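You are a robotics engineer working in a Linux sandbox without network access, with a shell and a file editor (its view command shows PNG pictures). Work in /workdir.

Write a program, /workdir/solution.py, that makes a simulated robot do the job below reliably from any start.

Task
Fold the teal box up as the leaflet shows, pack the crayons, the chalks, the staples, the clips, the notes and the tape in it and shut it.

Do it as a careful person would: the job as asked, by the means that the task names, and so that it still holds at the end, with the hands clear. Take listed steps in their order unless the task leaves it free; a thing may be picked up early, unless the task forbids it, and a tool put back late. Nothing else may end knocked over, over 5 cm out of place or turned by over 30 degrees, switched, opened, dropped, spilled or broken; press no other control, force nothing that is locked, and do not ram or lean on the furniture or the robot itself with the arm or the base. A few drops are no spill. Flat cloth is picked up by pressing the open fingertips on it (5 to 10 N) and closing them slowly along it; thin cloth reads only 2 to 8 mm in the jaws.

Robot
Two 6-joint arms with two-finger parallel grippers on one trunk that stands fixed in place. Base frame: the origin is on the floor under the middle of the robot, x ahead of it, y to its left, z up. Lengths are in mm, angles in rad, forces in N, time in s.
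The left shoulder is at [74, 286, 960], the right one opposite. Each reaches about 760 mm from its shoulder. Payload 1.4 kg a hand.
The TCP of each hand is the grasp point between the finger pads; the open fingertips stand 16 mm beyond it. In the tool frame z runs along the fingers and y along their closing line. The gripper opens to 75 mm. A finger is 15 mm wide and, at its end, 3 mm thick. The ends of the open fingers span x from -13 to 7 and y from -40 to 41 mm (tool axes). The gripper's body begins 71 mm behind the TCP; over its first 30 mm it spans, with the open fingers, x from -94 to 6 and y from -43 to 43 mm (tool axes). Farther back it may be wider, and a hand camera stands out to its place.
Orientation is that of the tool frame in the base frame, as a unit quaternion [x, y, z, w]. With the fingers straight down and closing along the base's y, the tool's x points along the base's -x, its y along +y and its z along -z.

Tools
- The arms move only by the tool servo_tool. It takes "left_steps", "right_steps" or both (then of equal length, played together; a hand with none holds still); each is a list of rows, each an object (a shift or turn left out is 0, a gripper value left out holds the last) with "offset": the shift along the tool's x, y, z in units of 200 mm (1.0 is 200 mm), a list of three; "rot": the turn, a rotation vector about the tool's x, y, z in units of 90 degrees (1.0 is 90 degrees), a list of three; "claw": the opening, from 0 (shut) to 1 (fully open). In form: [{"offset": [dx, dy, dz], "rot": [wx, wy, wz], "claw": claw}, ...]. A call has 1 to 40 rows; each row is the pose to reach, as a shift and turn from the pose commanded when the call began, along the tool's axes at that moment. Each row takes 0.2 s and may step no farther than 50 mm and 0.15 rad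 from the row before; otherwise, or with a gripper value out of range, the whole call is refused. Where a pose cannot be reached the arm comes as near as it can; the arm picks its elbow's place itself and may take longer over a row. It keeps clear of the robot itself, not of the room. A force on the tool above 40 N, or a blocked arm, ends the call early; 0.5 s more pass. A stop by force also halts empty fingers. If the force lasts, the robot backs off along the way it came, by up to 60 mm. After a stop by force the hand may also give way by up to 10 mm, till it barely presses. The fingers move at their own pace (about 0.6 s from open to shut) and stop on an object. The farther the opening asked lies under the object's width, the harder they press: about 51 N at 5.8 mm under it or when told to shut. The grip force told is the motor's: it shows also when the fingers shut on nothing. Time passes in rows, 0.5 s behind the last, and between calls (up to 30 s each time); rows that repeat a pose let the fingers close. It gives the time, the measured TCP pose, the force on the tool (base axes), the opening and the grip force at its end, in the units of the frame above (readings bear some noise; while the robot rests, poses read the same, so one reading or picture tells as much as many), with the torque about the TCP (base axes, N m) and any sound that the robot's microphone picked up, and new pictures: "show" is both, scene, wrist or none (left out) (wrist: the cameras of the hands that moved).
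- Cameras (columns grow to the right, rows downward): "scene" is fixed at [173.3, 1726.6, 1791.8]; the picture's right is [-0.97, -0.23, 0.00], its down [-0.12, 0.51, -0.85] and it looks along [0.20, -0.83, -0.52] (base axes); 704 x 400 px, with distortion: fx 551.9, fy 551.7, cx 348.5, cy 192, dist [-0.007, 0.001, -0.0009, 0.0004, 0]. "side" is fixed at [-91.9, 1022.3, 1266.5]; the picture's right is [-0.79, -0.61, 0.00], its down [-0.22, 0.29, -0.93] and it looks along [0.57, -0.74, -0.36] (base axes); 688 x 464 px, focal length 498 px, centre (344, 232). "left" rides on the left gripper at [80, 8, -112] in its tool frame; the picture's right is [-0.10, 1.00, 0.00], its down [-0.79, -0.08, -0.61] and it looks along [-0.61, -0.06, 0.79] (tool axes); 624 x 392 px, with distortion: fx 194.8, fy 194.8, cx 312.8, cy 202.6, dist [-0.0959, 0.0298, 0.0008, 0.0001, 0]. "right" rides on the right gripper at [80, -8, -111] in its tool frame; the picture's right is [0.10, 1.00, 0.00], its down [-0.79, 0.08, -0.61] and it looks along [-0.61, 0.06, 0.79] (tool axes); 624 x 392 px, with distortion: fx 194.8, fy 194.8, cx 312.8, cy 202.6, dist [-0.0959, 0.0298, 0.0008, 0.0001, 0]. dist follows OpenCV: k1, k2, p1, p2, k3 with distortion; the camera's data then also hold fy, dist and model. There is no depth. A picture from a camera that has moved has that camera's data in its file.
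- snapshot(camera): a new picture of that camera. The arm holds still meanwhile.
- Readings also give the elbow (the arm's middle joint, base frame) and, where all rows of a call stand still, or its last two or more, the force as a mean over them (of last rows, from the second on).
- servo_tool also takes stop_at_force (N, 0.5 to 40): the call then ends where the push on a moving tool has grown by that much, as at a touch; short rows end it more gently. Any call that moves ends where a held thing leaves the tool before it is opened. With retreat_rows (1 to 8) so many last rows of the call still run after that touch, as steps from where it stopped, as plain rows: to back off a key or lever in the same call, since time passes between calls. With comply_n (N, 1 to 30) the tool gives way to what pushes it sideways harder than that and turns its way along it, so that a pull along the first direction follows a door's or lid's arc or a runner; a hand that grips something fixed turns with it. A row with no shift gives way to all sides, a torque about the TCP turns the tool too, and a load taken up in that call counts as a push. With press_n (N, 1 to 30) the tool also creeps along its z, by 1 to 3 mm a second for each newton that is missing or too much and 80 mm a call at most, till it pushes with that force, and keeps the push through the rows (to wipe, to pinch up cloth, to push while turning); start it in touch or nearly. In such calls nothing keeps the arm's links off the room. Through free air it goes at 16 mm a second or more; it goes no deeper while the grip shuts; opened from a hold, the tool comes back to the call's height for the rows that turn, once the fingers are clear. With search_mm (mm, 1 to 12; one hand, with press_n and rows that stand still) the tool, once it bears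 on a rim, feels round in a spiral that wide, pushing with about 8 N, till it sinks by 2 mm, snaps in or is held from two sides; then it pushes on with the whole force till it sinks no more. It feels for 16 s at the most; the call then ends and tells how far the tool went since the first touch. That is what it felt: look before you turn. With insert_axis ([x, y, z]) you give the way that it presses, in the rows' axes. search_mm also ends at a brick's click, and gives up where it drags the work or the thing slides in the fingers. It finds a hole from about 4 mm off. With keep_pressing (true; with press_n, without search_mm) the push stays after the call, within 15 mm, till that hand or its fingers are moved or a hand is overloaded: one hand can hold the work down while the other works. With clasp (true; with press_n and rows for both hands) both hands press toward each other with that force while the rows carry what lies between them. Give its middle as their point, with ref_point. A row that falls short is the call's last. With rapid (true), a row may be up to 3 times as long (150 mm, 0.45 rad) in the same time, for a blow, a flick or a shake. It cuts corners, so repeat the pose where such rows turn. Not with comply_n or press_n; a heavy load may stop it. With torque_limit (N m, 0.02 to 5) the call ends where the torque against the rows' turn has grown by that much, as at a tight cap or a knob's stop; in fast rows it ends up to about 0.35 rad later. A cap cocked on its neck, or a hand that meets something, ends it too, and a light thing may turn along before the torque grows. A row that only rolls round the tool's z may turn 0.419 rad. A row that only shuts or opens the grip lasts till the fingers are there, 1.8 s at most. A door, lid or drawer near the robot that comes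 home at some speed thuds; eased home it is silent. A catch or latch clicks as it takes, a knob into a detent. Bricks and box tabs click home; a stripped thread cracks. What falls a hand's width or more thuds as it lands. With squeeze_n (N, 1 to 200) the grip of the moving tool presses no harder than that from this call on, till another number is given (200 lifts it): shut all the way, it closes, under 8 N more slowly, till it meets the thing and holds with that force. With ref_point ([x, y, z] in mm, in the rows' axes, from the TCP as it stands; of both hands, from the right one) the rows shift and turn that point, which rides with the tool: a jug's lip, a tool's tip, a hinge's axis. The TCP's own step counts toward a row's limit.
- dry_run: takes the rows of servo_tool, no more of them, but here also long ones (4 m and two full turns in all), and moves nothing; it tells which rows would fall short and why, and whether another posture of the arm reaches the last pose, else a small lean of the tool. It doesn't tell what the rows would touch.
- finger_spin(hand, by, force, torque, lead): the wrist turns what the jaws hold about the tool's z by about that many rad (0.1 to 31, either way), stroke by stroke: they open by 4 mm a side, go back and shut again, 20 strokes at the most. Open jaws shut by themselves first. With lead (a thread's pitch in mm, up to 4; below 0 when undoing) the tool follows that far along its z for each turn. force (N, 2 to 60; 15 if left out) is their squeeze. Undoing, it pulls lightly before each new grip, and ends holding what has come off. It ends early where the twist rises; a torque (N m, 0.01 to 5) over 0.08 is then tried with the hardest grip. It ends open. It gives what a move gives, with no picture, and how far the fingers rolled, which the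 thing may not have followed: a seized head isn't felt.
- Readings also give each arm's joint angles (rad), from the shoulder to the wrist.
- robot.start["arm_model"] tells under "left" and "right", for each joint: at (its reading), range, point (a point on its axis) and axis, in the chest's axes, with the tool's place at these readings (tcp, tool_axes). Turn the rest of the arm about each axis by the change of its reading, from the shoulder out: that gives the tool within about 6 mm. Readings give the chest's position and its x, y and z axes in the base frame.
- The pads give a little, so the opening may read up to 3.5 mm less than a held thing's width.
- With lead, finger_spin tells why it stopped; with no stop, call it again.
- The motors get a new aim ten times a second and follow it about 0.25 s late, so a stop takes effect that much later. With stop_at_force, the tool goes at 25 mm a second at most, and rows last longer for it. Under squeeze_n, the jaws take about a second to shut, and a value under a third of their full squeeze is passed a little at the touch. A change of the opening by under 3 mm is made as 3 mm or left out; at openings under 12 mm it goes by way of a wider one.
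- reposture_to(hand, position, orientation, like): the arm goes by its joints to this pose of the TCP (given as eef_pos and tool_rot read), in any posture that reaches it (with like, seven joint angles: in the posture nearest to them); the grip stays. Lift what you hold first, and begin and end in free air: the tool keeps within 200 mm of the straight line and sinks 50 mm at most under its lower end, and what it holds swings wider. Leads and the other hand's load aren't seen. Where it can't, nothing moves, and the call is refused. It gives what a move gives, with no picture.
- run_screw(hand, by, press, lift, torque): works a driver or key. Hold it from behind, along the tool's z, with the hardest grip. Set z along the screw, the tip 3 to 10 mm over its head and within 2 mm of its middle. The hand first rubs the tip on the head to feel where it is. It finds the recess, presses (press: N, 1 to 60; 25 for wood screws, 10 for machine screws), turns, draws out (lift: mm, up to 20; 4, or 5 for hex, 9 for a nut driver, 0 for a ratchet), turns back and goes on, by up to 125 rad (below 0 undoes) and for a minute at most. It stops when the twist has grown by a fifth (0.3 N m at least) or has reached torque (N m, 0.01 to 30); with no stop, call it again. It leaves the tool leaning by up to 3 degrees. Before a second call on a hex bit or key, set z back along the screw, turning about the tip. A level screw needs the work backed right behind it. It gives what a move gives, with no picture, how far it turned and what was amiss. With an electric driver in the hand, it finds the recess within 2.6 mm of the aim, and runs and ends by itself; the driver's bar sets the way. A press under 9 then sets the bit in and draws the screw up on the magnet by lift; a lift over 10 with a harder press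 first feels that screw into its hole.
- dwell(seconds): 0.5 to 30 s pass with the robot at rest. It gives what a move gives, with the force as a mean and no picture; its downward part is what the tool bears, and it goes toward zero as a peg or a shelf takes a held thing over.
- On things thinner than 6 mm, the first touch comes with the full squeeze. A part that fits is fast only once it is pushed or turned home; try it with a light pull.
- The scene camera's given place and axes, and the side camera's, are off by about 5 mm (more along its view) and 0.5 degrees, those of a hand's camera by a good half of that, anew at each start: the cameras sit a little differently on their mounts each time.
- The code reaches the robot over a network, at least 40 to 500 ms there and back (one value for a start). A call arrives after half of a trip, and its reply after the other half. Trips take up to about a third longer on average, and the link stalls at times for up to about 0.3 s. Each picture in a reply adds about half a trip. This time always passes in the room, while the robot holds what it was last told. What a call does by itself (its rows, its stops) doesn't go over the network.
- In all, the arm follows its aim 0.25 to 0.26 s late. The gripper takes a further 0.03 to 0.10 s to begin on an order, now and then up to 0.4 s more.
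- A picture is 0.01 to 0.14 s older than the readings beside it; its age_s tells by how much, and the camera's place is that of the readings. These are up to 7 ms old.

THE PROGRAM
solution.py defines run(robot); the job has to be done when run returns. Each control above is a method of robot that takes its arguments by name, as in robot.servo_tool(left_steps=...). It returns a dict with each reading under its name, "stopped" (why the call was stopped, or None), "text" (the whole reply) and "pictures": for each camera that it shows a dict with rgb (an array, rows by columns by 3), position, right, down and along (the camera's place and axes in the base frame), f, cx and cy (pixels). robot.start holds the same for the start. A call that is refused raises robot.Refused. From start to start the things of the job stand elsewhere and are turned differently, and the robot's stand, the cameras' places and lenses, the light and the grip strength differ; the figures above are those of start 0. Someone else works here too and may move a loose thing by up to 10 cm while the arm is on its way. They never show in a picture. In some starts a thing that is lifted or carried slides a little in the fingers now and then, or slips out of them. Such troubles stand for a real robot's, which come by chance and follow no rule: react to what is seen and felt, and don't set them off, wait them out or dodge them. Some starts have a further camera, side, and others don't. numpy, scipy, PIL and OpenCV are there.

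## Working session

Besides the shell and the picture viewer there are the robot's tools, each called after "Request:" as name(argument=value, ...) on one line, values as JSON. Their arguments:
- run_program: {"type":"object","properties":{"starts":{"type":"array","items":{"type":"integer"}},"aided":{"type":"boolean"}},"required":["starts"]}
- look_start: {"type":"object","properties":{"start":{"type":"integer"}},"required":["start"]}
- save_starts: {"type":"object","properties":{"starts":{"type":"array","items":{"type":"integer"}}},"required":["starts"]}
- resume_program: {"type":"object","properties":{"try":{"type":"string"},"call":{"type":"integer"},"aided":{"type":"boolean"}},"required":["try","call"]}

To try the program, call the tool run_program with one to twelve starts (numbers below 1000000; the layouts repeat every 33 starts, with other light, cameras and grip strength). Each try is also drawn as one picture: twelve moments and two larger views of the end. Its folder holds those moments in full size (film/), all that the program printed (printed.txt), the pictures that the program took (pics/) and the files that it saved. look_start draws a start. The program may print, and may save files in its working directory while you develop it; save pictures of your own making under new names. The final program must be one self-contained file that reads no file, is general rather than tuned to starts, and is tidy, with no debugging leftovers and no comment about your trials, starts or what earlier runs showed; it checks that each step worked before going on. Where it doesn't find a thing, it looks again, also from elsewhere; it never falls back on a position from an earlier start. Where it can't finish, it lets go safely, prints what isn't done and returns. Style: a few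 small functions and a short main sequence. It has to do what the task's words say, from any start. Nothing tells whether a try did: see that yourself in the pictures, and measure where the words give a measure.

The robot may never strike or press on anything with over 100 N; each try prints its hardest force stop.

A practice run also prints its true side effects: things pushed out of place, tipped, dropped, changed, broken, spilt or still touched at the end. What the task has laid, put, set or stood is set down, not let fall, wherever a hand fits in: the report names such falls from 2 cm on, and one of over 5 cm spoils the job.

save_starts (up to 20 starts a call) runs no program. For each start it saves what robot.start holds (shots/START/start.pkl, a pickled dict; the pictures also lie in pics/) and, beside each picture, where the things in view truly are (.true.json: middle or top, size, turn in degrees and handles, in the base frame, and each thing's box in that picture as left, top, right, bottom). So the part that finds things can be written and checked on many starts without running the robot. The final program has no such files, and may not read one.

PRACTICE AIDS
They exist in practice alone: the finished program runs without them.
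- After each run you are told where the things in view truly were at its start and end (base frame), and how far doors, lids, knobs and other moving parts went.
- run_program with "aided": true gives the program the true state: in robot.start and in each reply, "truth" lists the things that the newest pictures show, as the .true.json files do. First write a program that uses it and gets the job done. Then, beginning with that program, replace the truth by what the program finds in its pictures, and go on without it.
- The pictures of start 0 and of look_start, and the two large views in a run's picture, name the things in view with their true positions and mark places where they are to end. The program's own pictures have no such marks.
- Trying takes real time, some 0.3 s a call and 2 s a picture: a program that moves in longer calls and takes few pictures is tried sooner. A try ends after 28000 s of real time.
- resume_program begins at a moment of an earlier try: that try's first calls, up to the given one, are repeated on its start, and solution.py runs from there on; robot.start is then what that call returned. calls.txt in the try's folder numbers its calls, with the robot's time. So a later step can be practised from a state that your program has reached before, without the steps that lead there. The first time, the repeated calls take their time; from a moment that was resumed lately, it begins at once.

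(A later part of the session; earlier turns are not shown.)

```bash
cd /workdir; cat src/b_view.py src/c_things.py src/e_look.py src/e_map.py
```

```text
# ---------------------------------------------------------------- pictures

class View:
    """A picture with its lens and its camera's pose."""

    def __init__(self, picture):
        axes = np.array([picture['right'], picture['down'], picture['along']], float).T
        self.pose = pose(Rotation.from_matrix(axes).as_matrix(), picture['position'])
        self.focal = np.array([picture['f'], picture.get('fy', picture['f'])])
        self.centre = np.array([picture['cx'], picture['cy']])
        self.dist = np.array(picture.get('dist', np.zeros(5)), float)
        self.rgb = cv2.GaussianBlur(np.asarray(picture['rgb'], np.float32), (0, 0), 0.8)
        red, green, blue = cv2.split(self.rgb)
        self.tint = green - red
        self.purity = self.tint / (green + red + 8)
        self.teal = (self.purity > 0.22) & (blue > 0.65 * green) & (blue < 1.45 * green)
        self.clear = np.pad(np.ones(np.subtract(self.teal.shape, 6), np.uint8), 3)
        bright = self.rgb.max(2)
        grey = np.ptp(self.rgb, axis=2) <= 0.2 * bright
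        white = np.median(self.rgb[grey & (bright >= np.percentile(bright[grey], 70))], 0)
        self.hue, self.colour, self.value = cv2.split(cv2.cvtColor(self.rgb / white, cv2.COLOR_RGB2HSV))

    def project(self, points):
        """Pixels of points given in the camera's frame."""
        flat = np.clip(points[..., :2] / np.maximum(points[..., 2:], 1e-3), -3, 3)
        x, y = flat[..., 0], flat[..., 1]
        k1, k2, p1, p2, k3 = self.dist
        r = x * x + y * y
        gain = 1 + r * (k1 + r * (k2 + r * k3))
        bent = [x * gain + 2 * p1 * x * y + p2 * (r + 2 * x * x), y * gain + 2 * p2 * x * y + p1 * (r + 2 * y * y)]
        return np.stack(bent, -1) * self.focal + self.centre

    def rays(self, pixels):
        flat = ((np.asarray(pixels, float) - self.centre) / self.focal).reshape(-1, 1, 2)
        flat = cv2.undistortPointsIter(flat, np.eye(3), self.dist, None, None, (cv2.TERM_CRITERIA_COUNT, 12, 0))[:, 0]
        return np.c_[flat, np.ones(len(flat))]

    def on_plane(self, pixels, height):
        """Where the pixels' rays meet a level plane."""
        rays = self.rays(pixels) @ self.pose[:3, :3].T
        return self.pose[:3, 3] + rays * ((height - self.pose[2, 3]) / np.minimum(rays[:, 2:], -1e-3))

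    def hide(self, pixels, margin=3):
        """Leave the hull of these pixels out of all measuring."""
        hull = cv2.convexHull(np.int32(pixels))
        cv2.fillConvexPoly(self.clear, hull, 0)
        cv2.polylines(self.clear, [hull], True, 0, 2 * margin)

    def outline(self, points, along, outward):
        """Pixels of outline points and the outward normals there."""
        pixels = self.project(points)
        normals = unit(self.project(points + along) - pixels)[:, ::-1] * [1, -1]
        return pixels, normals * np.sign(((self.project(points + outward) - pixels) * normals).sum(1))[:, None]


def sample(image, pixels, order=1):
    return map_coordinates(image, [pixels[..., 1], pixels[..., 0]], order=order, output=np.float32)


def find_edges(image, pixels, normals, reach, gate=None):
    """Seek along each normal where the image falls most steeply; give that pixel and the fall."""
    steps = np.arange(-reach - 1, reach + 1.01, 0.5)
    spots = pixels[:, None] + normals[:, None] * steps[:, None]
    fall = sample(image, spots - normals[:, None]) - sample(image, spots + normals[:, None])
    allowed = 1 if gate is None else gate(spots - 2 * normals[:, None], spots + 2 * normals[:, None])
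    best = (fall * allowed * (1 - 0.5 * (steps / reach) ** 2))[:, 2:-2].argmax(1) + 2
    rows = np.arange(len(pixels))
    near = best[:, None] + np.arange(-2, 3)
    weights = np.maximum(fall[rows[:, None], near], 0) ** 3 + 1e-9
    offsets = (steps[near] * weights).sum(1) / weights.sum(1)
    return pixels + normals * offsets[:, None], (fall * allowed)[rows, best]


def settle(misses, start, slack, scale):
    """Robust least squares on pixel misses, each unknown held near zero within its slack; gives its spread too."""
    x = np.array(start, float)
    for _ in range(3):
        miss = misses(x)
        slopes = np.array([(misses(x + 0.01 * step) - miss) / 0.01 for step in np.eye(len(x))])
        weighted = slopes / (1 + (miss / scale) ** 2) / (2 * scale) ** 2
        spread = inv(weighted @ slopes.T + np.diag(slack ** -2.0))
        x = x - spread @ (weighted @ miss + x / slack ** 2)
    return x, np.sqrt(np.diag(spread))
# ---------------------------------------------------------------- the things to pack and how they are seen

# A thing's frame lies in the middle of its bottom, with x along its length.  They go into the box in three stacks.
Thing = collections.namedtuple('Thing', 'size hue stack')
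THINGS = {'crayons': Thing((75, 48, 18), 20, -60), 'clips': Thing((56, 38, 18), 0, 0), 'notes': Thing((50, 50, 18), 51, 60),
          'chalks': Thing((75, 44, 18), 267, -60), 'staples': Thing((62, 34, 17), 224, 0), 'tape': Thing((43, 43, 18), 339, 60)}
BOARD, GRIP = TABLE + 12, 20


def corners_of(name):
    length, width, height = THINGS[name].size
    rim = np.array(cos_sin(np.arange(0, 360, 15))).T if name == 'tape' else np.array([(1, 1), (1, -1), (-1, -1), (-1, 1)])
    return np.array([(x * length / 2, y * width / 2, z) for x, y in rim for z in (0, height)])


def patches(view, name):
    """The outlines of the patches of a thing's colour."""
    off = abs(wrap(view.hue - THINGS[name].hue))
    mask = np.uint8((off < (5.5 if name == 'notes' else 9)) & (view.colour > 0.25) & (view.value > 0.22))
    mask = cv2.morphologyEx(mask, cv2.MORPH_OPEN, np.ones((2, 2), np.uint8), anchor=(0, 0))
    count, parts = cv2.connectedComponents(cv2.dilate(mask, np.ones((7, 7), np.uint8)))
    found = [np.argwhere((parts == part) & (mask > 0))[:, ::-1] for part in range(1, count)]
    return [cv2.convexHull(np.int32(pixels))[:, 0] for pixels in found if len(pixels) >= 40]


def fit_thing(view, name, patch, level):
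    """The frame of a thing standing at this level that fits a patch best, and by how many mm it misses."""
    directions, rays = np.array(cos_sin(np.arange(0, 360, 10))), view.rays(patch)
    towards = unit(unit(rays).mean(0))
    facing = rot(unit(np.cross(Z, towards)) * np.arccos(towards[2]))
    middle = view.on_plane([patch.mean(0)], level + 9)[0]
    distance = norm(middle - view.pose[:3, 3])

    def extents(points):
        points = points @ facing
        return distance * (points[:, :2] / points[:, 2:] @ directions).max(0)

    def frame_of(x):
        return shift(x[0], x[1], level) @ turn(Z, x[2])

    def misses(x):
        return extents(apply(inv(view.pose) @ frame_of(x), corners_of(name))) - extents(rays)

    best = min((least_squares(misses, [*middle[:2], yaw], max_nfev=12) for yaw in (0, 60, 120)), key=lambda fit: fit.cost)
    return np.sqrt(np.mean(best.fun ** 2)), frame_of(best.x)


def locate(views, name, level):
    """The frame of a thing that stands at this level, by the view that shows it best, or None."""
    fits = [fit_thing(view, name, patch, level) for view in views for patch in patches(view, name)
            if norm(view.on_plane([patch.mean(0)], level)[0] - [450, 0, TABLE]) < 600]
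    miss, frame = min(fits, key=lambda fit: fit[0], default=(np.inf, None))
    trace(None, None, f'locate {name} {miss:.1f} {None if frame is None else place_of(frame).round()} {np.sort([f[0] for f in fits])[:5]}')
    return frame if miss < 4.5 else None
# ---------------------------------------------------------------- looking at the box

GLANCES = [(5, 0), (25, 0), (10, 60), (10, -60)]             # the hand's pitch and roll when it looks at the box


class Job(Rig):
    """The rig with what is known of the box and its surroundings."""

    def __init__(self, robot):
        super().__init__(robot)
        self.frame = on_table(400, 200, -90)
        self.angles = dict.fromkeys(NAMES, 0.0)
        self.things, self.misfit = {}, np.zeros(len(NAMES))
        self.edge = self.board = self.clearing = self.airspace = None

    def holds(self, arm):
        """Whether an arm has a thing in its jaws."""
        return arm.load is not None and abs(arm.opening + 1 - THINGS[arm.load].size[1]) < 6

    def local(self, arm):
        """An arm's fingertips in the box frame."""
        return inv(self.frame) @ arm.tip()

    def panel(self, name, changes={}):
        """A panel's pose in the box frame, with some angles changed."""
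        return panel_frames({**self.angles, **changes})[NAMES.index(name)]

    def rim(self, changes={}):
        return carried(panel_frames({**self.angles, **changes})[RIM_PANEL], RIM_POINT)

    def raised(self, but=(), changes={}):
        """Points on the rims of the panels that stand off the table, in the box frame."""
        wanted = (self.rim(changes)[:, 2] > 8) & ~np.isin(RIM_PANEL, [NAMES.index(name) for name in but])
        return np.vstack([self.rim(changes)[wanted][::2], -Z * 1e3])

    def travel(self, arm, target, gap=None):
        """Go to a pose, by way of a height at which the hand clears the box unless it is near."""
        top = 0 if max(apart(arm.goal, target)) < 20 else TABLE + max(self.rim()[:, 2].max(), 40) + 35
        start, end = (shift(0, 0, max(top - spot[2, 3], 0)) @ spot for spot in (arm.goal, target))
        self.play({arm: arm.line([Aim(start)], 35) + arm.swing(end, gap) + arm.line([Aim(target)], 35)})

    def aims(self, poses, gap=None, down=0):
        return [Aim(self.frame @ local, gap, -down * Z) for local in poses]

    def placed(self, aims):
        """Aims given in the box frame, for where the box now lies."""
        return [Aim(self.frame @ local, gap, self.frame[:3, :3] @ push) for local, gap, push in aims]

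    def from_shoulder(self, arm, point, pitch=0, roll=0):
        """The pose in the box frame at a point of it, leaning away from the arm's shoulder."""
        return pointing(point, heading(point - apply(inv(self.frame), arm.shoulder)), pitch, roll)


def measure(job, arm, view, guesses=({},), scores=0, tilt=1.0):
    """Fit the box to a view, which adds to the scores of the guesses at its angles; gives them if it shows well."""
    pivot, place, unsure = job.local(arm)[:3, 3], place_of(job.frame), list(guesses[0])
    loose = {name: 4 if name in unsure else 2 for name in NAMES if name in unsure or 4 < abs(job.angles[name]) != 90}
    for patch in (patch for name in THINGS for patch in patches(view, name)):
        view.hide(patch, 4)
    for attempt in range(2):
        if attempt:
            around = itertools.product(range(-120, 121, 30), range(-120, 121, 30), range(-36, 37, 12))
            place = search_box([view], job.angles, place + np.array(list(around)))[0]
        frame = fit_box(view, on_table(*place), job.angles, {}, (24, 16, 8), pivot, tilt, unsure)[0]
        frame, angles, _, _ = fit_box(view, frame, job.angles, loose, (8, 4), pivot, tilt, unsure)
        total = scores + (evidence(view, frame, angles, guesses) if unsure else np.zeros(1))
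        angles.update(guesses[total.argmax()])
        frame, angles, spread, share = fit_box(view, on_table(*place_of(frame)), angles, loose, (8, 6, 4, 2), pivot, tilt)
        wrong, seen = Coverage(view, frame, angles).mismatch(angles)
        if share - 4 * wrong / seen > 0.55 and spread[3:6].max() < 4:
            job.frame, job.angles = frame, angles
            return total
    panels, _, pixels, normals = visible_rim(view, inv(view.pose) @ frame @ panel_frames(angles))
    job.misfit += np.bincount(panels, 1.0 - 2 * teal_edges(view, pixels, normals, 2)[1], len(NAMES))


def viewpoint(job, arm, guesses, visited):
    """A new pose of the hand from which much of the box shows, and the rim of the panel in question tells its angle."""
    name = next(iter(guesses[0]), 'floor')
    middle = job.rim()[np.isin(RIM_PANEL, NAMES.index(name))].mean(0) * [0.8, 0.8, 0]
    height = max(job.rim(guess)[:, 2].max() for guess in (guesses[0], guesses[len(guesses) // 2], guesses[-1])) + 60
    poses = job.frame @ np.array([job.from_shoulder(arm, middle + [x, y, max(height, 140 + 12 * len(visited))], pitch, roll)
                                  for x in (-90, 0, 90) for y in (-90, 0, 90) for pitch, roll in GLANCES])
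    bent = panel_frames({**job.angles, name: job.angles[name] + 8 * (name != 'floor')})

    def worth(hand):
        camera, eye = inv(hand @ arm.mount) @ job.frame, apply(inv(job.frame) @ hand, arm.mount[:3, 3])
        panels, flat, pixels, normals = visible_rim(arm.lens, camera @ panel_frames(job.angles))
        shifts = abs(((arm.lens.project(carried((camera @ bent)[panels], flat)) - pixels) * normals).sum(1))
        likeness = max([(unit(eye - middle) @ unit(before - middle)) for before in visited], default=0)
        return (np.sqrt(np.minimum(shifts[panels == NAMES.index(name)] / 4, 1).sum()) + 0.3 * np.sqrt(len(panels))
                - apart(arm.goal, hand)[1] / 100 - 60 * max(likeness - 0.88, 0)), eye

    hardship = strain(arm.room(poses)) + 3 * intrusion(job, poses)
    best = max(poses[hardship <= hardship.min() + 6], key=lambda hand: worth(hand)[0])
    visited.append(worth(best)[1])
    return best


def examine(job, arm, guesses=({},), patient=True):
    """Look from one place after another till the box shows, and two pictures or more agree on a guess at its angles."""
    scores, shown, visited = np.zeros(len(guesses)), 0, []
    firsts = np.array([next(iter(guess.values()), 0) for guess in guesses])
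    job.angles.update(guesses[len(guesses) // 2])
    job.misfit = np.zeros(len(NAMES))
    for attempt in range(6):
        job.travel(arm, viewpoint(job, arm, guesses, visited))
        total = measure(job, arm, job.picture(arm), guesses, scores)
        if total is not None:
            scores, shown = total, shown + 1
            rivals = scores[abs(firsts - firsts[scores.argmax()]) > 10]
            trace(job, None, f'evidence {firsts[scores.argmax()]:.0f} by {scores.max() - rivals.max(initial=-999):.0f}')
            if not len(rivals) or shown > 1 and scores.max() - rivals.max() > 20:
                return
        elif attempt == 2 and patient and not shown:
            name = NAMES[job.misfit[1:].argmax() + 1]
            examine(job, arm, outcomes(job, name, -48 * ('ear' in name), 108), False)
            if name in guesses[0]:
                return
    require(shown, 'the box was lost from sight')


def outcomes(job, name, low, high):
    """Guesses at a panel's angle.  A side that was pressed far over has pushed its unfolded ears outward."""
    ears = [ear for ear in NAMES if PANELS[ear][0] == name and name in SIDES and job.angles[ear] < 8]
    return [{name: angle, **dict.fromkeys(ears, splay)} for angle in np.arange(low, high + 1, 4.0)
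            for splay in ((0, -12, -24, -36, -48) if ears and angle > 74 else (0,))]


def look(job, arm):
    """Measure the box from where the hand is, or else from above; tells by how much it was off there."""
    here, before = arm.goal[:3, 3], job.frame
    if measure(job, arm, job.picture(arm)) is None:
        examine(job, arm)
    return norm(apply(job.frame @ inv(before), here) - here)


def hover(job, arm, local, gap, height=60):
    """Bring the hand over a pose in the box frame, measuring the box from there till it stays put."""
    for _ in range(4):
        job.travel(arm, job.frame @ shift(0, 0, height) @ local, gap)
        if look(job, arm) < 12:
            return job.travel(arm, job.frame @ shift(0, 0, height) @ local, gap)
    raise Failed('the box does not lie still')


def park(job, arm):
    if apart(arm.goal, arm.parked)[0] > 20:
        job.travel(arm, arm.parked)


def recover(job):
    """After a stop: let go of the box, raise the hands that are near it, and tell each arm its pose anew."""
    for arm in job.arms:
        rise = max(TABLE + 150 - arm.goal[2, 3], 0)
        for aims in ([Aim(None, 0 if job.holds(arm) else min(arm.opening + 25, JAWS))] * 3, [Aim(shift(0, 0, rise) @ arm.goal)]):
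            with contextlib.suppress(Stopped):
                if rise or job.holds(arm):
                    job.move(arm, aims, squeeze_n=GRIP if job.holds(arm) else 200)
    for arm in job.arms:
        try:
            job.anchor(arm)
        except job.robot.Refused:
            with contextlib.suppress(Stopped, job.robot.Refused):
                park(job, arm)
                job.anchor(arm)


def find_blank(job):
    """Find the flat blank in the first pictures, or else in new ones from above the table."""
    pictures = job.robot.start['pictures']
    views = [arm.view(pictures[arm.name]) for arm in job.arms]
    views += [View(picture) for name, picture in pictures.items() if name not in ('left', 'right')]
    places = list(itertools.product(range(250, 650, 50), range(-400, 500, 50), range(0, 360, 20)))
    for yaw in (-25, 0, -50, None):
        place, cover = search_box(views, job.angles, places)
        if cover > 0.4:
            job.frame = on_table(*place)
            return
        if yaw is not None:
            job.travel(job.left, pointing(job.left.shoulder + apply(turn(Z, yaw), [330, 0, 40]), yaw, 25))
            views = [job.picture(job.left)]
    raise Failed('the box was not found')


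def calibrate(job):
    """Learn both cameras' mounts and both arms' joint offsets from pictures of the flat blank."""
    seen = []
    for arm, side in zip(job.arms, (1, -1)):
        views = []
        for back, height, pitch, roll in ((0, 170, 15, 0), (20, 110, 10, 60), (0, 100, 40, 10), (60, 120, 10, -60)):
            point = np.maximum(job.frame[:3, 3], [400, -np.inf, 0]) + Z * height
            point = apply(inv(job.frame), point + back * unit((arm.shoulder - point) * [1, 1, 0]))
            job.travel(arm, job.frame @ job.from_shoulder(arm, point, pitch, roll * side), JAWS)
            views.append(job.picture(arm))
            if measure(job, arm, views[-1], tilt=4) is not None:
                seen.append((arm, arm.read, inv(job.frame) @ views[-1].pose, place_of(job.frame)))
                job.frame = on_table(*place_of(job.frame))
        arm.fit_mount(views)
        park(job, arm)
    if any(sum(sight[0] is arm for sight in seen) < 2 for arm in job.arms):
        return False

    def misses(x):
        job.left.offsets, job.right.offsets = x[:6] / 20, x[6:12] / 20
        pairs = [(arm.tip(read), on_table(*x[12:]) @ camera @ inv(arm.mount)) for arm, read, camera, _ in seen]
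        return np.concatenate([x[:12]] + [np.r_[(a - b)[:3, 3], 200 * rotvec(a[:3, :3] @ b[:3, :3].T)] for a, b in pairs])

    best = least_squares(misses, np.r_[np.zeros(12), seen[0][3]], loss='soft_l1', f_scale=2).x
    job.frame, worst = on_table(*best[12:]), abs(misses(best)[12:]).max()
    for arm in job.arms:
        arm.goal = arm.tip(arm.joints)
    return worst < 6
# ---------------------------------------------------------------- the table

MAP_CORNER, MAP_CELL, MAP_SHAPE = np.array([0, -600]), 4, (250, 350)
MAP_POINTS = np.dstack([*np.indices(MAP_SHAPE) * MAP_CELL + MAP_CORNER[:, None, None], np.full(MAP_SHAPE, TABLE)])


def survey(job):
    """Pictures of the whole table, from high above it."""
    views = []
    for arm, looks in ((job.left, ((40, 25), (0, 0), (-15, 30))), (job.right, ((30, 0), (10, 30), (-20, 20)))):
        for yaw, pitch in looks:
            job.travel(arm, pointing(arm.shoulder + apply(turn(Z, yaw), [260 + 3 * pitch, 0, 40]), yaw, pitch), JAWS)
            views.append(job.picture(arm))
        park(job, arm)
    return views


def bare(view):
    """Where a picture shows something like the bare table: grey, bright and smooth."""
    shade = cv2.GaussianBlur(np.log(view.value + 0.1), (0, 0), 1.2)
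    return (view.colour < 0.1) & (view.value > 0.6) & (np.hypot(*np.gradient(shade)) < 0.017)


def poll(views, masks):
    """For each spot of the table, the views' votes for and against its lying in their masks; near ones weigh most."""
    votes = np.zeros(MAP_SHAPE)
    for view, mask in zip(views, masks):
        points = apply(inv(view.pose), MAP_POINTS)
        weight = (unit(points)[..., 2] > 0.45) / norm(points, axis=-1) ** 2
        votes += weight * sample(np.where(mask, 1.0, -1.0) * view.clear, view.project(points), 0)
    return votes


def distances(mask):
    """How far each spot of the table is from those in a mask."""
    return cv2.distanceTransform(np.uint8(~mask), cv2.DIST_L2, 5) * MAP_CELL


def map_table(job, views):
    """Find the table's front edge, and how far each spot is from all that stands round the box and from the leaflet."""
    votes = poll(views, map(bare, views))
    off_card = distances(owners(apply(inv(job.frame), MAP_POINTS).reshape(-1, 3)).reshape(MAP_SHAPE) < 255)
    share = ((votes > 0) & (off_card > 14)).sum(1) / np.maximum(((votes != 0) & (off_card > 14)).sum(1), 20)
    job.edge = MAP_POINTS[np.argmax(np.convolve(share > 0.5, np.ones(10), 'valid') == 10), 0, 0] - MAP_CELL
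    free = (votes > 0) | (off_card <= 14) | (MAP_POINTS[..., 0] < job.edge + 28)
    free = distances(distances(~free) > 28) <= 28
    free = distances(distances(free) > 10) > 10
    parts = cv2.connectedComponents(np.uint8(free), connectivity=4)[1]
    drawings = distances((poll(views, [view.teal for view in views]) > 0) & (off_card > 35) & (MAP_POINTS[..., 0] > job.edge))
    job.clearing, job.airspace = distances(parts != parts[0, 0]), distances((parts != parts[0, 0]) & (drawings < 160))


def on_map(image, points):
    return map_coordinates(image, np.moveaxis(points[..., :2] - MAP_CORNER, -1, 0) / MAP_CELL, order=1, mode='nearest')


def intrusion(job, poses):
    """By how much the hand comes too near to the leaflet, which leans back, in each of these poses."""
    balls = spots_at(poses, [(-44, 0, -185), (-60, 0, -115), (80, 0, -130), (-30, 0, -70)])
    return np.maximum([105, 65, 50, 55] - on_map(job.airspace, balls - 0.45 * X * (balls[..., 2:] - TABLE)), 0).max(-1)
```

```bash
cd /workdir; cat src/i_pack.py src/j_lid.py src/k_main.py src/z_dev.py; echo ------; cat src_087/j_lid.py
```

```text
# ---------------------------------------------------------------- packing

AWKWARD = 35                                                 # the cost of a grip beyond which a thing is drawn near first


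def slot_of(job, name):
    """Where a thing goes in the box: on the floor, or on the other one of its stack if that is packed."""
    stack = THINGS[name].stack
    below = sum(thing.size[2] for other, thing in THINGS.items() if thing.stack == stack and other not in job.things)
    return np.array([stack, 10, CARD + below])


def grips_on(name):
    """Grips across a thing's width, in its frame, with the lowest corner of the fingertips on what it stands on."""
    yaws = range(0, 360, {'tape': 30, 'notes': 90}.get(name, 180))
    hands = np.array([pointing((0, 0, 0), yaw, pitch) for yaw in yaws for pitch in range(-20, 41, 10)])
    tips = hands[:, :3, 2] * [8, 8, 0] - Z * spots_at(hands, FINGERTIPS[:4])[..., 2].min(1)[:, None]
    return np.array([shift(*tip) @ hand for tip, hand in zip(tips, hands)]), np.repeat(yaws, len(hands) // len(yaws))


def reaching(job, arm, name, hands, gap):
    """The cost for an arm of coming down to each of these poses in a thing's frame."""
    frame = job.things[name]
    others = [apply(inv(frame) @ job.things[other], corners_of(other)) for other in job.things if other != name]
    room = np.minimum(arm.room(frame @ hands), arm.room(frame @ shift(0, 0, 60) @ hands))
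    free = clearance(hands, gap, np.vstack([*others, -Z * 1e3]))
    return strain(room) + 3 * intrusion(job, frame @ hands) + 8 * np.maximum(8 - free, 0) + 15 * (1 + hands[:, 2, 2])


def pack_ways(job, name):
    """The ways to take a thing from where it lies to its slot: the grip on it and its frame in the box."""
    (grips, yaws), width = grips_on(name), THINGS[name].size[1]
    options = [(grip, shift(*slot_of(job, name)) @ turn(Z, way - yaw)) for way in (90, -90) for grip, yaw in zip(grips, yaws)]
    poses = np.array([[shift(0, 0, height) @ slot @ grip for height in (3, 70)] for grip, slot in options])
    fetching = np.tile([reaching(job, arm, name, grips, width + 24) for arm in job.arms], 2)
    free = clearance(poses, width + 6, job.raised()).min(1)
    return Ways(options, poses, fetching + 8 * np.maximum(4 - free, 0), floor_points([-60, 60]))


def level_of(job, frame):
    return BOARD if on_map(job.clearing, frame[None, :3, 3])[0] == 0 else TABLE


def seek(job, name):
    """Look for a thing all over the table."""
    for _ in range(2):
        frame = locate(survey(job), name, BOARD)
        if frame is not None:
            job.things[name] = frame
            return
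    raise Failed(f'the {name} could not be found')


def sight(job, arm, name, grip):
    """Hover over a thing, looking till it stays put; tells whether it is about where it was thought to be."""
    for _ in range(3):
        known = job.things[name]
        job.travel(arm, known @ shift(0, 0, 60) @ grip, JAWS)
        seen = locate([job.picture(arm)], name, level_of(job, known))
        if seen is None:
            seek(job, name)
            return False
        period = {'tape': 1, 'notes': 90}.get(name, 180)
        twist = (place_of(seen)[2] - place_of(known)[2] + period / 2) % period - period / 2
        job.things[name] = pose(known[:3, :3], seen[:3, 3]) @ turn(Z, twist)
        distance, angle = apart(known, job.things[name])
        if distance > 45 or angle > 20 or distance < 10:
            return distance < 10 and angle <= 20
    return False


def draw_near(job, name):
    """Press on a thing that lies too far off to be gripped, and slide it toward the near part of its board."""
    frame, top = job.things[name], Z * THINGS[name].size[2]
    arm = min(job.arms, key=lambda arm: norm(arm.shoulder - frame[:3, 3]))
    inward = unit((arm.shoulder - frame[:3, 3]) * [1, 1, 0])
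    pull = (job.board + 80 * inward - frame[:3, 3]) * [1, 1, 0] if frame[2, 3] == BOARD else 80 * inward
    hands = inv(frame) @ np.array([pointing(frame[:3, 3] + top + 5 * inward, heading(-inward), pitch, roll)
                                   for pitch in range(10, 61, 5) for roll in (0, 90, -90)])
    hand = hands[reaching(job, arm, name, hands, 0).argmin()]
    park(job, job.other(arm))
    if sight(job, arm, name, hand):
        spot, moved = job.things[name] @ hand, shift(*pull * min(1, 90 / norm(pull)))
        job.move(arm, [Aim(shift(0, 0, 14) @ spot, 0)] * 3, step=12, squeeze_n=200)
        job.move(arm, [Aim(shift(0, 0, -3) @ spot), Aim(spot, 0, -7 * Z)], step=1.5)
        job.move(arm, [Aim(moved @ spot, 0, 3 * unit(pull) - 7 * Z), Aim(None, 0, -7 * Z)], step=8)
        trace(job, arm, 'drawn')
        job.things[name] = moved @ job.things[name]
        lift_off(job, arm)


def take(job, arm, name, grip):
    """Feel for what the thing stands on with the open fingertips, grip it and lift it."""
    width, spot = THINGS[name].size[1], job.things[name] @ grip
    job.move(arm, [Aim(shift(0, 0, 35) @ spot, min(width + 24, JAWS)), Aim(shift(0, 0, 10) @ spot)], step=12, squeeze_n=200)
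    job.move(arm, [Aim(shift(0, 0, -7) @ spot, None, -2 * Z)], step=1.5)
    spot = shift(0, 0, (arm.tip() - spot)[2, 3] + 4.5) @ spot
    trace(job, arm, f'touch {(arm.tip() - job.things[name] @ grip)[:3, 3]}')
    job.move(arm, [Aim(spot)] * 2 + [Aim(spot, 0)] * 6, squeeze_n=GRIP)
    arm.load = name
    if job.holds(arm):
        job.move(arm, [Aim(shift(0, 0, 30) @ spot)], step=8)
    else:
        job.move(arm, [Aim(None, min(width + 24, JAWS))] * 4, squeeze_n=200)
        arm.load = None


def put(job, arm, grip, slot):
    """Set the held thing down in its slot, unless it is lost on the way."""
    hover(job, arm, slot @ grip, None, 70)
    if job.holds(arm):
        job.move(arm, job.aims([shift(0, 0, 10) @ slot @ grip]), step=10)
        job.move(arm, job.aims([shift(0, 0, -3) @ slot @ grip], down=1.5), step=1.5)
        trace(job, arm, f'set {(job.local(arm) - slot @ grip)[:3, 3]}')
        here, gap, arm.load = shift(0, 0, (arm.tip() - arm.goal)[2, 3] + 1) @ arm.goal, arm.opening + 8, None
        job.move(arm, [Aim(here, gap)] * 4 + [Aim(shift(0, 0, 70) @ here)], step=10, squeeze_n=200)


def is_packed(job, arm, name):
    """Whether the thing is seen lying in the box."""
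    slot = slot_of(job, name)
    for height, roll in ((90, 0), (130, 50), (130, -50)):
        job.travel(arm, job.frame @ job.from_shoulder(arm, np.add(slot, Z * height), 10, roll), JAWS)
        view = job.picture(arm)
        spots = [apply(inv(job.frame), view.on_plane(patch, TABLE + slot[2] + 18)) for patch in patches(view, name)]
        if any((abs(spot.mean(0))[:2] < [90, 55]).all() and np.ptp(spot, axis=0).max() > 25 for spot in spots):
            return True
    return False


def pack(job, name):
    """Fetch a thing and set it down in the box."""
    for index in range(9):
        if pack_ways(job, name).penalties.min() > AWKWARD and index % 4 < 3:
            attempt(job, draw_near, job, name)
            continue
        arrange(job, [pack_ways(job, name), lid_ways(job)], 60)
        arm, (grip, slot) = choose(job, pack_ways(job, name))
        if sight(job, arm, name, grip):
            attempt(job, take, job, arm, name, grip)
        if arm.load:
            for _ in range(3):
                if job.holds(arm):
                    attempt(job, put, job, arm, shift(0, 0, 2.5) @ grip, slot)
            require(not job.holds(arm), f'the {name} could not be set down')
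            arm.load = None
            if is_packed(job, arm, name):
                del job.things[name]
                return mark(job)
    raise Failed(f'the {name} could not be packed')
# ---------------------------------------------------------------- the lid

# The angles of the back wall and the lid, the gap of the hand on it, and its push forward and down.
AJAR = 67
LOWERING = [(60, 4, 35, 2, -0.3), (75, 6, 70, 3, 0.5), (88, 8, 70, 3.6, 1.5), (90, 15, 70, 4.5, 2.5), (90, 26, 70, 3.4, 2.8),
            (90, 40, 70, 2.4, 3), (90, 55, 70, 1.6, 3.4), (90, AJAR, 70, 1.2, 3.6)]


def on_lid(job, hand, wall, lid, gap):
    """The pose in which the leading finger of a hand turned like this touches the lid's outer face at these angles."""
    frame = job.panel('lid', {'back wall': wall, 'lid': lid})
    along, normal = frame[:3, 1], frame[:3, 2]
    slope = max(np.arctan2(-hand[:3, 2] @ normal, -hand[:3, 2] @ along) + 0.2, 0)
    tip = apply(frame, [0, 253 - 52 * np.cos(slope), -52 * np.sin(slope)])
    return shift(*tip + hand[:3, 1] * np.sign(hand[1, 1]) * (gap / 2 + 3)) @ hand


def lid_aims(job, hand, rows):
    """Aims on the lid from rows of the wall's and the lid's angle, the gap, and the push forward and down."""
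    return [Aim(on_lid(job, turn(X, max(lid - AJAR, 0)) @ hand, wall, lid, gap), gap, (0, -forward, -down))
            for wall, lid, gap, forward, down in rows]


def lid_path(job, hand):
    """The aims that bring the back wall up and the lid over till it is ajar."""
    wall, lid = job.angles['back wall'], job.angles['lid']
    rows = [(row[0], max(row[1], min(lid + row[0] - wall, AJAR)), *row[2:]) for row in LOWERING if row[0] > wall + 10]
    return lid_aims(job, hand, [(wall - 6, lid, 0, 0, 0), (wall + 10, lid + 1, 0, 0.5, -0.5), *rows, (90, AJAR, 70, 3, 10)])


def front_aims(jaws, rows, gap=20):
    """Aims at the box's front from rows of the upper fingertip's y and z, and the push back and down."""
    up, turned = jaws[:3, 1] * np.sign(jaws[2, 1]), pose(jaws[:3, :3])
    return [Aim(shift(*[0, y, z] - up * gap / 2) @ turned, gap, (0, back, -down)) for y, z, back, down in rows]


def lid_ways(job):
    """One hand lies on the lid; the other first holds the front wall in its jaws and then pushes the tuck."""
    hands = [turn(Y, tilt) @ pointing((0, 0, 0), -90, 90 - AJAR, roll) for tilt in (-15, 0, 15) for roll in (-90, 90)]
    poses = np.array([[on_lid(job, hand, 25, 0, 0), on_lid(job, hand, 75, 6, 70), on_lid(job, hand, 90, AJAR, 70)] for hand in hands])
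    fronts = [[front_aims(pointing((0, 0, 0), 90, lean, roll) @ turn(Y, tilt), [(y, z, 0, 0)], gap)[0].pose
               for y, z, lean, gap in ((-71, 48, 58, 15), (-110, 66, 28, 20), (-58, 46, 28, 20))]
              for tilt in (-16, -8, 0, 8, 16) for roll in (-90, 90)]
    return Ways(hands, poses, 60 * abs(poses[:, 0, 0, 2]) ** 2, floor_points([-60, 50]), np.array(fronts), 12)


def lower_lid(job, arm, hand, grip):
    """Bring the lid over till it is ajar, while the other hand holds the front wall."""
    holder = job.other(arm)
    hover(job, holder, grip, 15)
    press(job, holder, grip, 15, 14)
    job.move(holder, [Aim(None, None, job.frame[:3, :3] @ [0, 6, -15])], step=3)
    aims = job.placed(lid_path(job, hand))
    job.travel(arm, aims[0].pose @ shift(0, 0, -60), 0)
    job.move(arm, aims[:-1], step=12)
    job.move(arm, aims[-1:], step=6)
    trace(job, arm, f'iron {(arm.tip() - arm.goal)[:3, 3] @ job.frame[:3, :3]}')
    job.move(holder, job.aims([grip, shift(0, -8, 5) @ grip, shift(0, -40, 8) @ grip]), step=15)


def tuck_in(job, arm, hand, jaws):
    """Push the tuck's edge behind the front wall with the back of a finger, and lower the lid; tells whether it is in."""
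    def both(fronts, lid, forward, down):
        job.play({pusher: pusher.line(job.placed(front_aims(jaws, fronts)), 2.5),
                  arm: arm.line(job.placed(lid_aims(job, hand, [(90, lid, 70, forward, down)])), 3)})
        trace(job, pusher, f'tuck {(pusher.tip() - pusher.goal)[:3, 3] @ job.frame[:3, :3]}')

    pusher = job.other(arm)
    job.move(pusher, job.placed(front_aims(jaws, [(-110, 66, 0, 0)])), step=15)
    job.angles.update({'back wall': 90, 'lid': AJAR - 1})
    measure(job, pusher, job.picture(pusher), [{'lid': lid} for lid in range(AJAR - 11, AJAR + 8, 3)])
    _, y, z = apply(job.panel('tuck'), [0, 294, 0])
    z = np.clip(z - 14, 55, 75)
    job.move(pusher, job.placed(front_aims(jaws, [(y - 12, z, 0, 0)])), step=8)
    both([(y, z, 2, 0), ((y - 59) / 2, 0.4 * z + 0.6 * 54, 6, 0), (-59, 54, 9, 0)], AJAR, 8, 15)
    both([(-58, 45, 10, 2)], 72, 9, 18)
    lag = (pusher.tip() - pusher.goal)[:3, 3] @ job.frame[:3, :3]
    inside = lag[1] > -8 and lag[2] < 8
    if inside:
        both([(-58, 45, 9, 1)], 83, 9, 22)
    both([(-60, 49, 2, 0), (-72, 68, 0, 0)], *((84, 5, 22) if inside else (AJAR, 3, 10)))
    job.move(pusher, job.placed(front_aims(jaws, [(-115, 80, 0, 0), (-125, 130, 0, 0)])), step=15)
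    return inside


def close_once(job):
    """Lower the lid and tuck it in; then press it home and keep it so while its creases settle."""
    obstacles = job.raised(FLAP, {'back wall': 90, 'lid': 55})
    arm, hand, (grip, jaws, _) = choose_pair(job, lid_ways(job), lambda hand: lid_path(job, hand), obstacles)
    lower_lid(job, arm, hand, grip)
    if tuck_in(job, arm, hand, jaws):
        job.move(arm, job.placed(lid_aims(job, hand, [(90, 88, 70, 3, 24)] + [(90, 94, 70, 3, 24)] * 4)), step=3)
        job.wait(20)
        trace(job, arm, 'home')
    job.move(arm, [Aim(), Aim(shift(0, 0, 8) @ arm.goal), Aim(shift(0, 0, 160) @ arm.goal)], step=10)


def shut_lid(job):
    """Shut the lid, and see that it stays down."""
    tuck = job.angles['tuck']
    for _ in range(4):
        arrange(job, [lid_ways(job)], 35)
        attempt(job, close_once, job)
        job.wait(10)
        review(job, [{'lid': lid, 'back wall': wall, 'tuck': bend} for lid in range(6, 91, 6) for wall in range(29, 90, 6)
                     for bend in ((90,) if min(lid, wall) > 75 else (tuck, 30))])
        if min(job.angles['lid'], job.angles['back wall']) > 81:
            return
    raise Failed('the lid would not stay shut')
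# ---------------------------------------------------------------- the job

def get_bearings(job):
    """Find the blank, learn the arms' errors on it, map the table and find the things to pack."""
    find_blank(job)
    if not any(calibrate(job) for _ in range(3)):
        raise Failed('the box could not be measured')
    views = survey(job)
    map_table(job, views)
    job.things = {name: locate(views, name, BOARD) for name in THINGS}
    for name in THINGS:
        if job.things[name] is None:
            seek(job, name)
    job.board = np.mean([frame[:3, 3] for frame in job.things.values()], 0)


def fold_sides(job):
    """Raise the side that is easier to reach, as a handle for moving the box, and crease both till they stand."""
    for attempt in range(4):
        sides = sorted(SIDES, key=lambda name: costs(job, crease_ways(job, name), job.frame[None]).min())
        if any(job.angles[name] > 50 for name in SIDES) or crease(job, sides[attempt % 2], 51, tries=4):
            break
    for name in sorted(SIDES, key=job.angles.get, reverse=True):
        crease(job, name, 51)
        crease(job, name, 92, tries=3)
        require(job.angles[name] > 82, f'the {name} would not stand')


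def fold_front(job):
    for name in ('left front ear', 'right front ear'):
        fold_ear(job, name)
    raise_wall(job, 'front wall', 70, [roll_ways(job)])


def fold_back(job):
    for name in ('left back ear', 'right back ear'):
        fold_ear(job, name)
    for name, wanted, later in (('left wing', 91, ['right wing', 'tuck']), ('right wing', 91, ['tuck']), ('tuck', 62, [])):
        crease(job, name, 51, later)
        crease(job, name, wanted, later, 4)
        require(job.angles[name] > wanted - 7, f'the {name} would not fold')
    raise_wall(job, 'back wall', 76)


def pack_all(job):
    """Pack the things, the easiest first, with the box where the lid can be shut too."""
    steps = [lid_ways(job)] + [ways for ways in (pack_ways(job, name) for name in job.things) if ways.penalties.min() < AWKWARD]
    arrange(job, steps, 40, len(steps))
    while job.things:
        pack(job, min(job.things, key=lambda name: max(costs(job, pack_ways(job, name), job.frame[None]).min(), 20)))


def persist(job, step):
    """Do a step, taking it up again where a move was cut short."""
    for _ in range(4):
        try:
            return step(job)
        except (Stopped, job.robot.Refused):
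            recover(job)
    raise Failed('the arms were stopped again and again')


def run(robot):
    job = Job(robot)
    steps = {'finding the box and the things': get_bearings, 'folding the sides': fold_sides,
             'raising the front': fold_front, 'locking the front wall': lock_wall,
             'folding the back and the flaps of the lid': fold_back, 'packing': pack_all, 'shutting the lid': shut_lid}
    try:
        for title in list(steps):
            persist(job, steps[title])
            del steps[title]
        print('The box is folded, packed and shut.')
    except Failed as trouble:
        print(f'Given up, as {trouble}. Not done: {"; ".join(steps)}.')
        recover(job)
    for arm in job.arms:
        with contextlib.suppress(Stopped):
            park(job, arm)
def trace(*args):
    pass


def mark(*args):
    pass
------
# ---------------------------------------------------------------- the lid

AJAR = 68
LOWERING = [(60, 4, 35, 2, -0.3), (75, 6, 70, 3, 0.5), (88, 8, 70, 3.6, 1.5), (90, 15, 70, 4.5, 2.5), (90, 26, 70, 3.4, 2.8),
            (90, 40, 70, 2.4, 3), (90, 55, 70, 1.6, 3.4), (90, AJAR, 70, 1.2, 3.6)]
TUCKING = [([(-71, 75, 3, 1), (-66, 72, 6, 1), (-60, 72, 8, 0), (-58, 73, 12, 0)], AJAR, 10, 12),
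           ([(-58, 62, 12, 0)], 75, 10, 18), ([(-59, 55, 12, 0)], 80, 10, 22), ([(-62, 55, 3, 0), (-75, 56, 0, 0)], 82, 4, 22)]


def on_lid(job, hand, wall, lid, gap):
    """The pose in which the leading finger of a hand turned like this touches the lid's outer face at these angles."""
    frame = job.panel('lid', {'back wall': wall, 'lid': lid})
    along, normal = frame[:3, 1], frame[:3, 2]
    slope = max(np.arctan2(-hand[:3, 2] @ normal, -hand[:3, 2] @ along) + 0.2, 0)
    tip = apply(frame, [0, 253 - 52 * np.cos(slope), -52 * np.sin(slope)])
    return shift(*tip + hand[:3, 1] * np.sign(hand[1, 1]) * (gap / 2 + 3)) @ hand


def at_upper_tip(point, hand, behind=17):
    """The pose with the upper fingertip at a point, and the gap that leaves the lower one so far behind it."""
    up = hand[:3, 1] * np.sign(hand[2, 1])
    gap = behind / up[1]
    return shift(*point - up * gap / 2) @ hand, gap


def lid_ways(job):
    hands = [turn(Y, tilt) @ pointing((0, 0, 0), -90, 90 - AJAR, roll) for tilt in (-15, 0, 15) for roll in (-90, 90)]
    poses = np.array([[on_lid(job, hand, 25, 0, 0), on_lid(job, hand, 75, 6, 70), on_lid(job, hand, 90, AJAR, 70)] for hand in hands])
    pushers = [at_upper_tip(np.array([0, -62, 50]), pointing((0, 0, 0), 90 + yaw, 68, roll))[0]
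               for yaw in (-20, -10, 0, 10, 20) for roll in (-90, 90)]
    return Ways(hands, poses, 60 * abs(poses[:, 0, 0, 2]) ** 2, floor_points([-60, 50]), np.array(pushers), 12)


def lid_aims(job, hand, rows):
    """Aims on the lid from rows of the wall's and the lid's angle, the gap, and the push forward and down."""
    return [Aim(job.frame @ on_lid(job, turn(X, max(lid - AJAR, 0)) @ hand, wall, lid, gap), gap,
                job.frame[:3, :3] @ [0, -forward, -down]) for wall, lid, gap, forward, down in rows]


def front_aims(job, jaws, rows):
    """Aims at the box's front from rows of the upper fingertip's y and z, and the push back and down."""
    spots = [at_upper_tip(np.array([0, y, z]), jaws) for y, z, _, _ in rows]
    return [Aim(job.frame @ spot, gap, job.frame[:3, :3] @ [0, back, -down])
            for (spot, gap), (_, _, back, down) in zip(spots, rows)]


def lower_lid(job, arm, hand):
    """Bring the back wall up and the lid over till it is ajar, while the other hand holds the front; gives its turn."""
    wall, lid = job.angles['back wall'], job.angles['lid']
    rising = [(wall - 6, lid, 0, 0, 0), (wall + 10, lid + 1, 0, 0.5, -0.5)]
    rising += [(row[0], max(row[1], min(lid + row[0] - wall, AJAR)), *row[2:]) for row in LOWERING if row[0] > wall + 10]
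    pusher = job.other(arm)
    obstacles = job.raised(FLAP, {'back wall': 90, 'lid': 55})
    jaws = pose(best_hold(job, arm, lid_aims(job, hand, rising), job.frame @ lid_ways(job).held, obstacles)[:3, :3])
    spot, gap = at_upper_tip(np.array([0, -71, 48]), turn(X, -10) @ jaws, 8)
    park(job, arm)
    hover(job, pusher, spot, gap)
    press(job, pusher, spot)
    job.move(pusher, [Aim(None, None, job.frame[:3, :3] @ [0, 6, -15])], step=3)
    job.travel(arm, lid_aims(job, hand, rising)[0].pose @ shift(0, 0, -60), 0)
    job.move(arm, lid_aims(job, hand, rising), step=12)
    job.move(arm, lid_aims(job, hand, [(90, AJAR, 70, 3, 10)]), step=6)
    trace(job, arm, f'iron {(arm.tip() - arm.goal)[:3, 3] @ job.frame[:3, :3]}')
    job.move(pusher, job.aims([spot, shift(0, -8, 5) @ spot, shift(0, -40, 8) @ spot])
             + front_aims(job, jaws, [(-112, 105, 0, 0)]), step=15)
    return jaws


def tuck_in(job, arm, hand, jaws):
    """Bend the tuck in with the other hand's upper fingertip, lower the lid behind the front wall and press it home."""
    pusher = job.other(arm)
    job.move(pusher, front_aims(job, jaws, [(-86, 92, 0, 0), (-77, 79, 0, 0)]), step=10)
    for rows, lid, forward, down in TUCKING:
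        job.play({pusher: pusher.line(front_aims(job, jaws, rows), 3),
                  arm: arm.line(lid_aims(job, hand, [(90, lid, 70, forward, down)]), 3)})
        trace(job, pusher, f'tuck {(pusher.tip() - pusher.goal)[:3, 3] @ job.frame[:3, :3]}')
    job.move(pusher, front_aims(job, jaws, [(-110, 65, 0, 0), (-120, 130, 0, 0)]), step=15)
    job.move(arm, lid_aims(job, hand, [(90, 88, 70, 3, 24)] + [(90, 94, 70, 3, 24)] * 4), step=3)
    trace(job, arm, 'home')
    job.move(arm, lid_aims(job, hand, [(90, 90, 70, 0, 0)]))
    job.move(arm, [Aim(shift(0, 0, 8) @ arm.goal), Aim(shift(0, 0, 160) @ arm.goal)], step=15)


def shut_lid(job):
    """Shut the lid, and see that it stays down."""
    tuck = job.angles['tuck']
    for _ in range(4):
        arrange(job, [lid_ways(job)])
        arm, hand = choose(job, lid_ways(job))
        attempt(job, lambda: tuck_in(job, arm, hand, lower_lid(job, arm, hand)))
        job.wait(15)
        review(job, [{'lid': lid, 'back wall': wall, 'tuck': 90 if min(lid, wall) > 75 else tuck}
                     for lid in range(6, 91, 6) for wall in range(29, 90, 6)])
        if min(job.angles['lid'], job.angles['back wall']) > 81:
            return
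    raise Failed('the lid would not stay shut')
```

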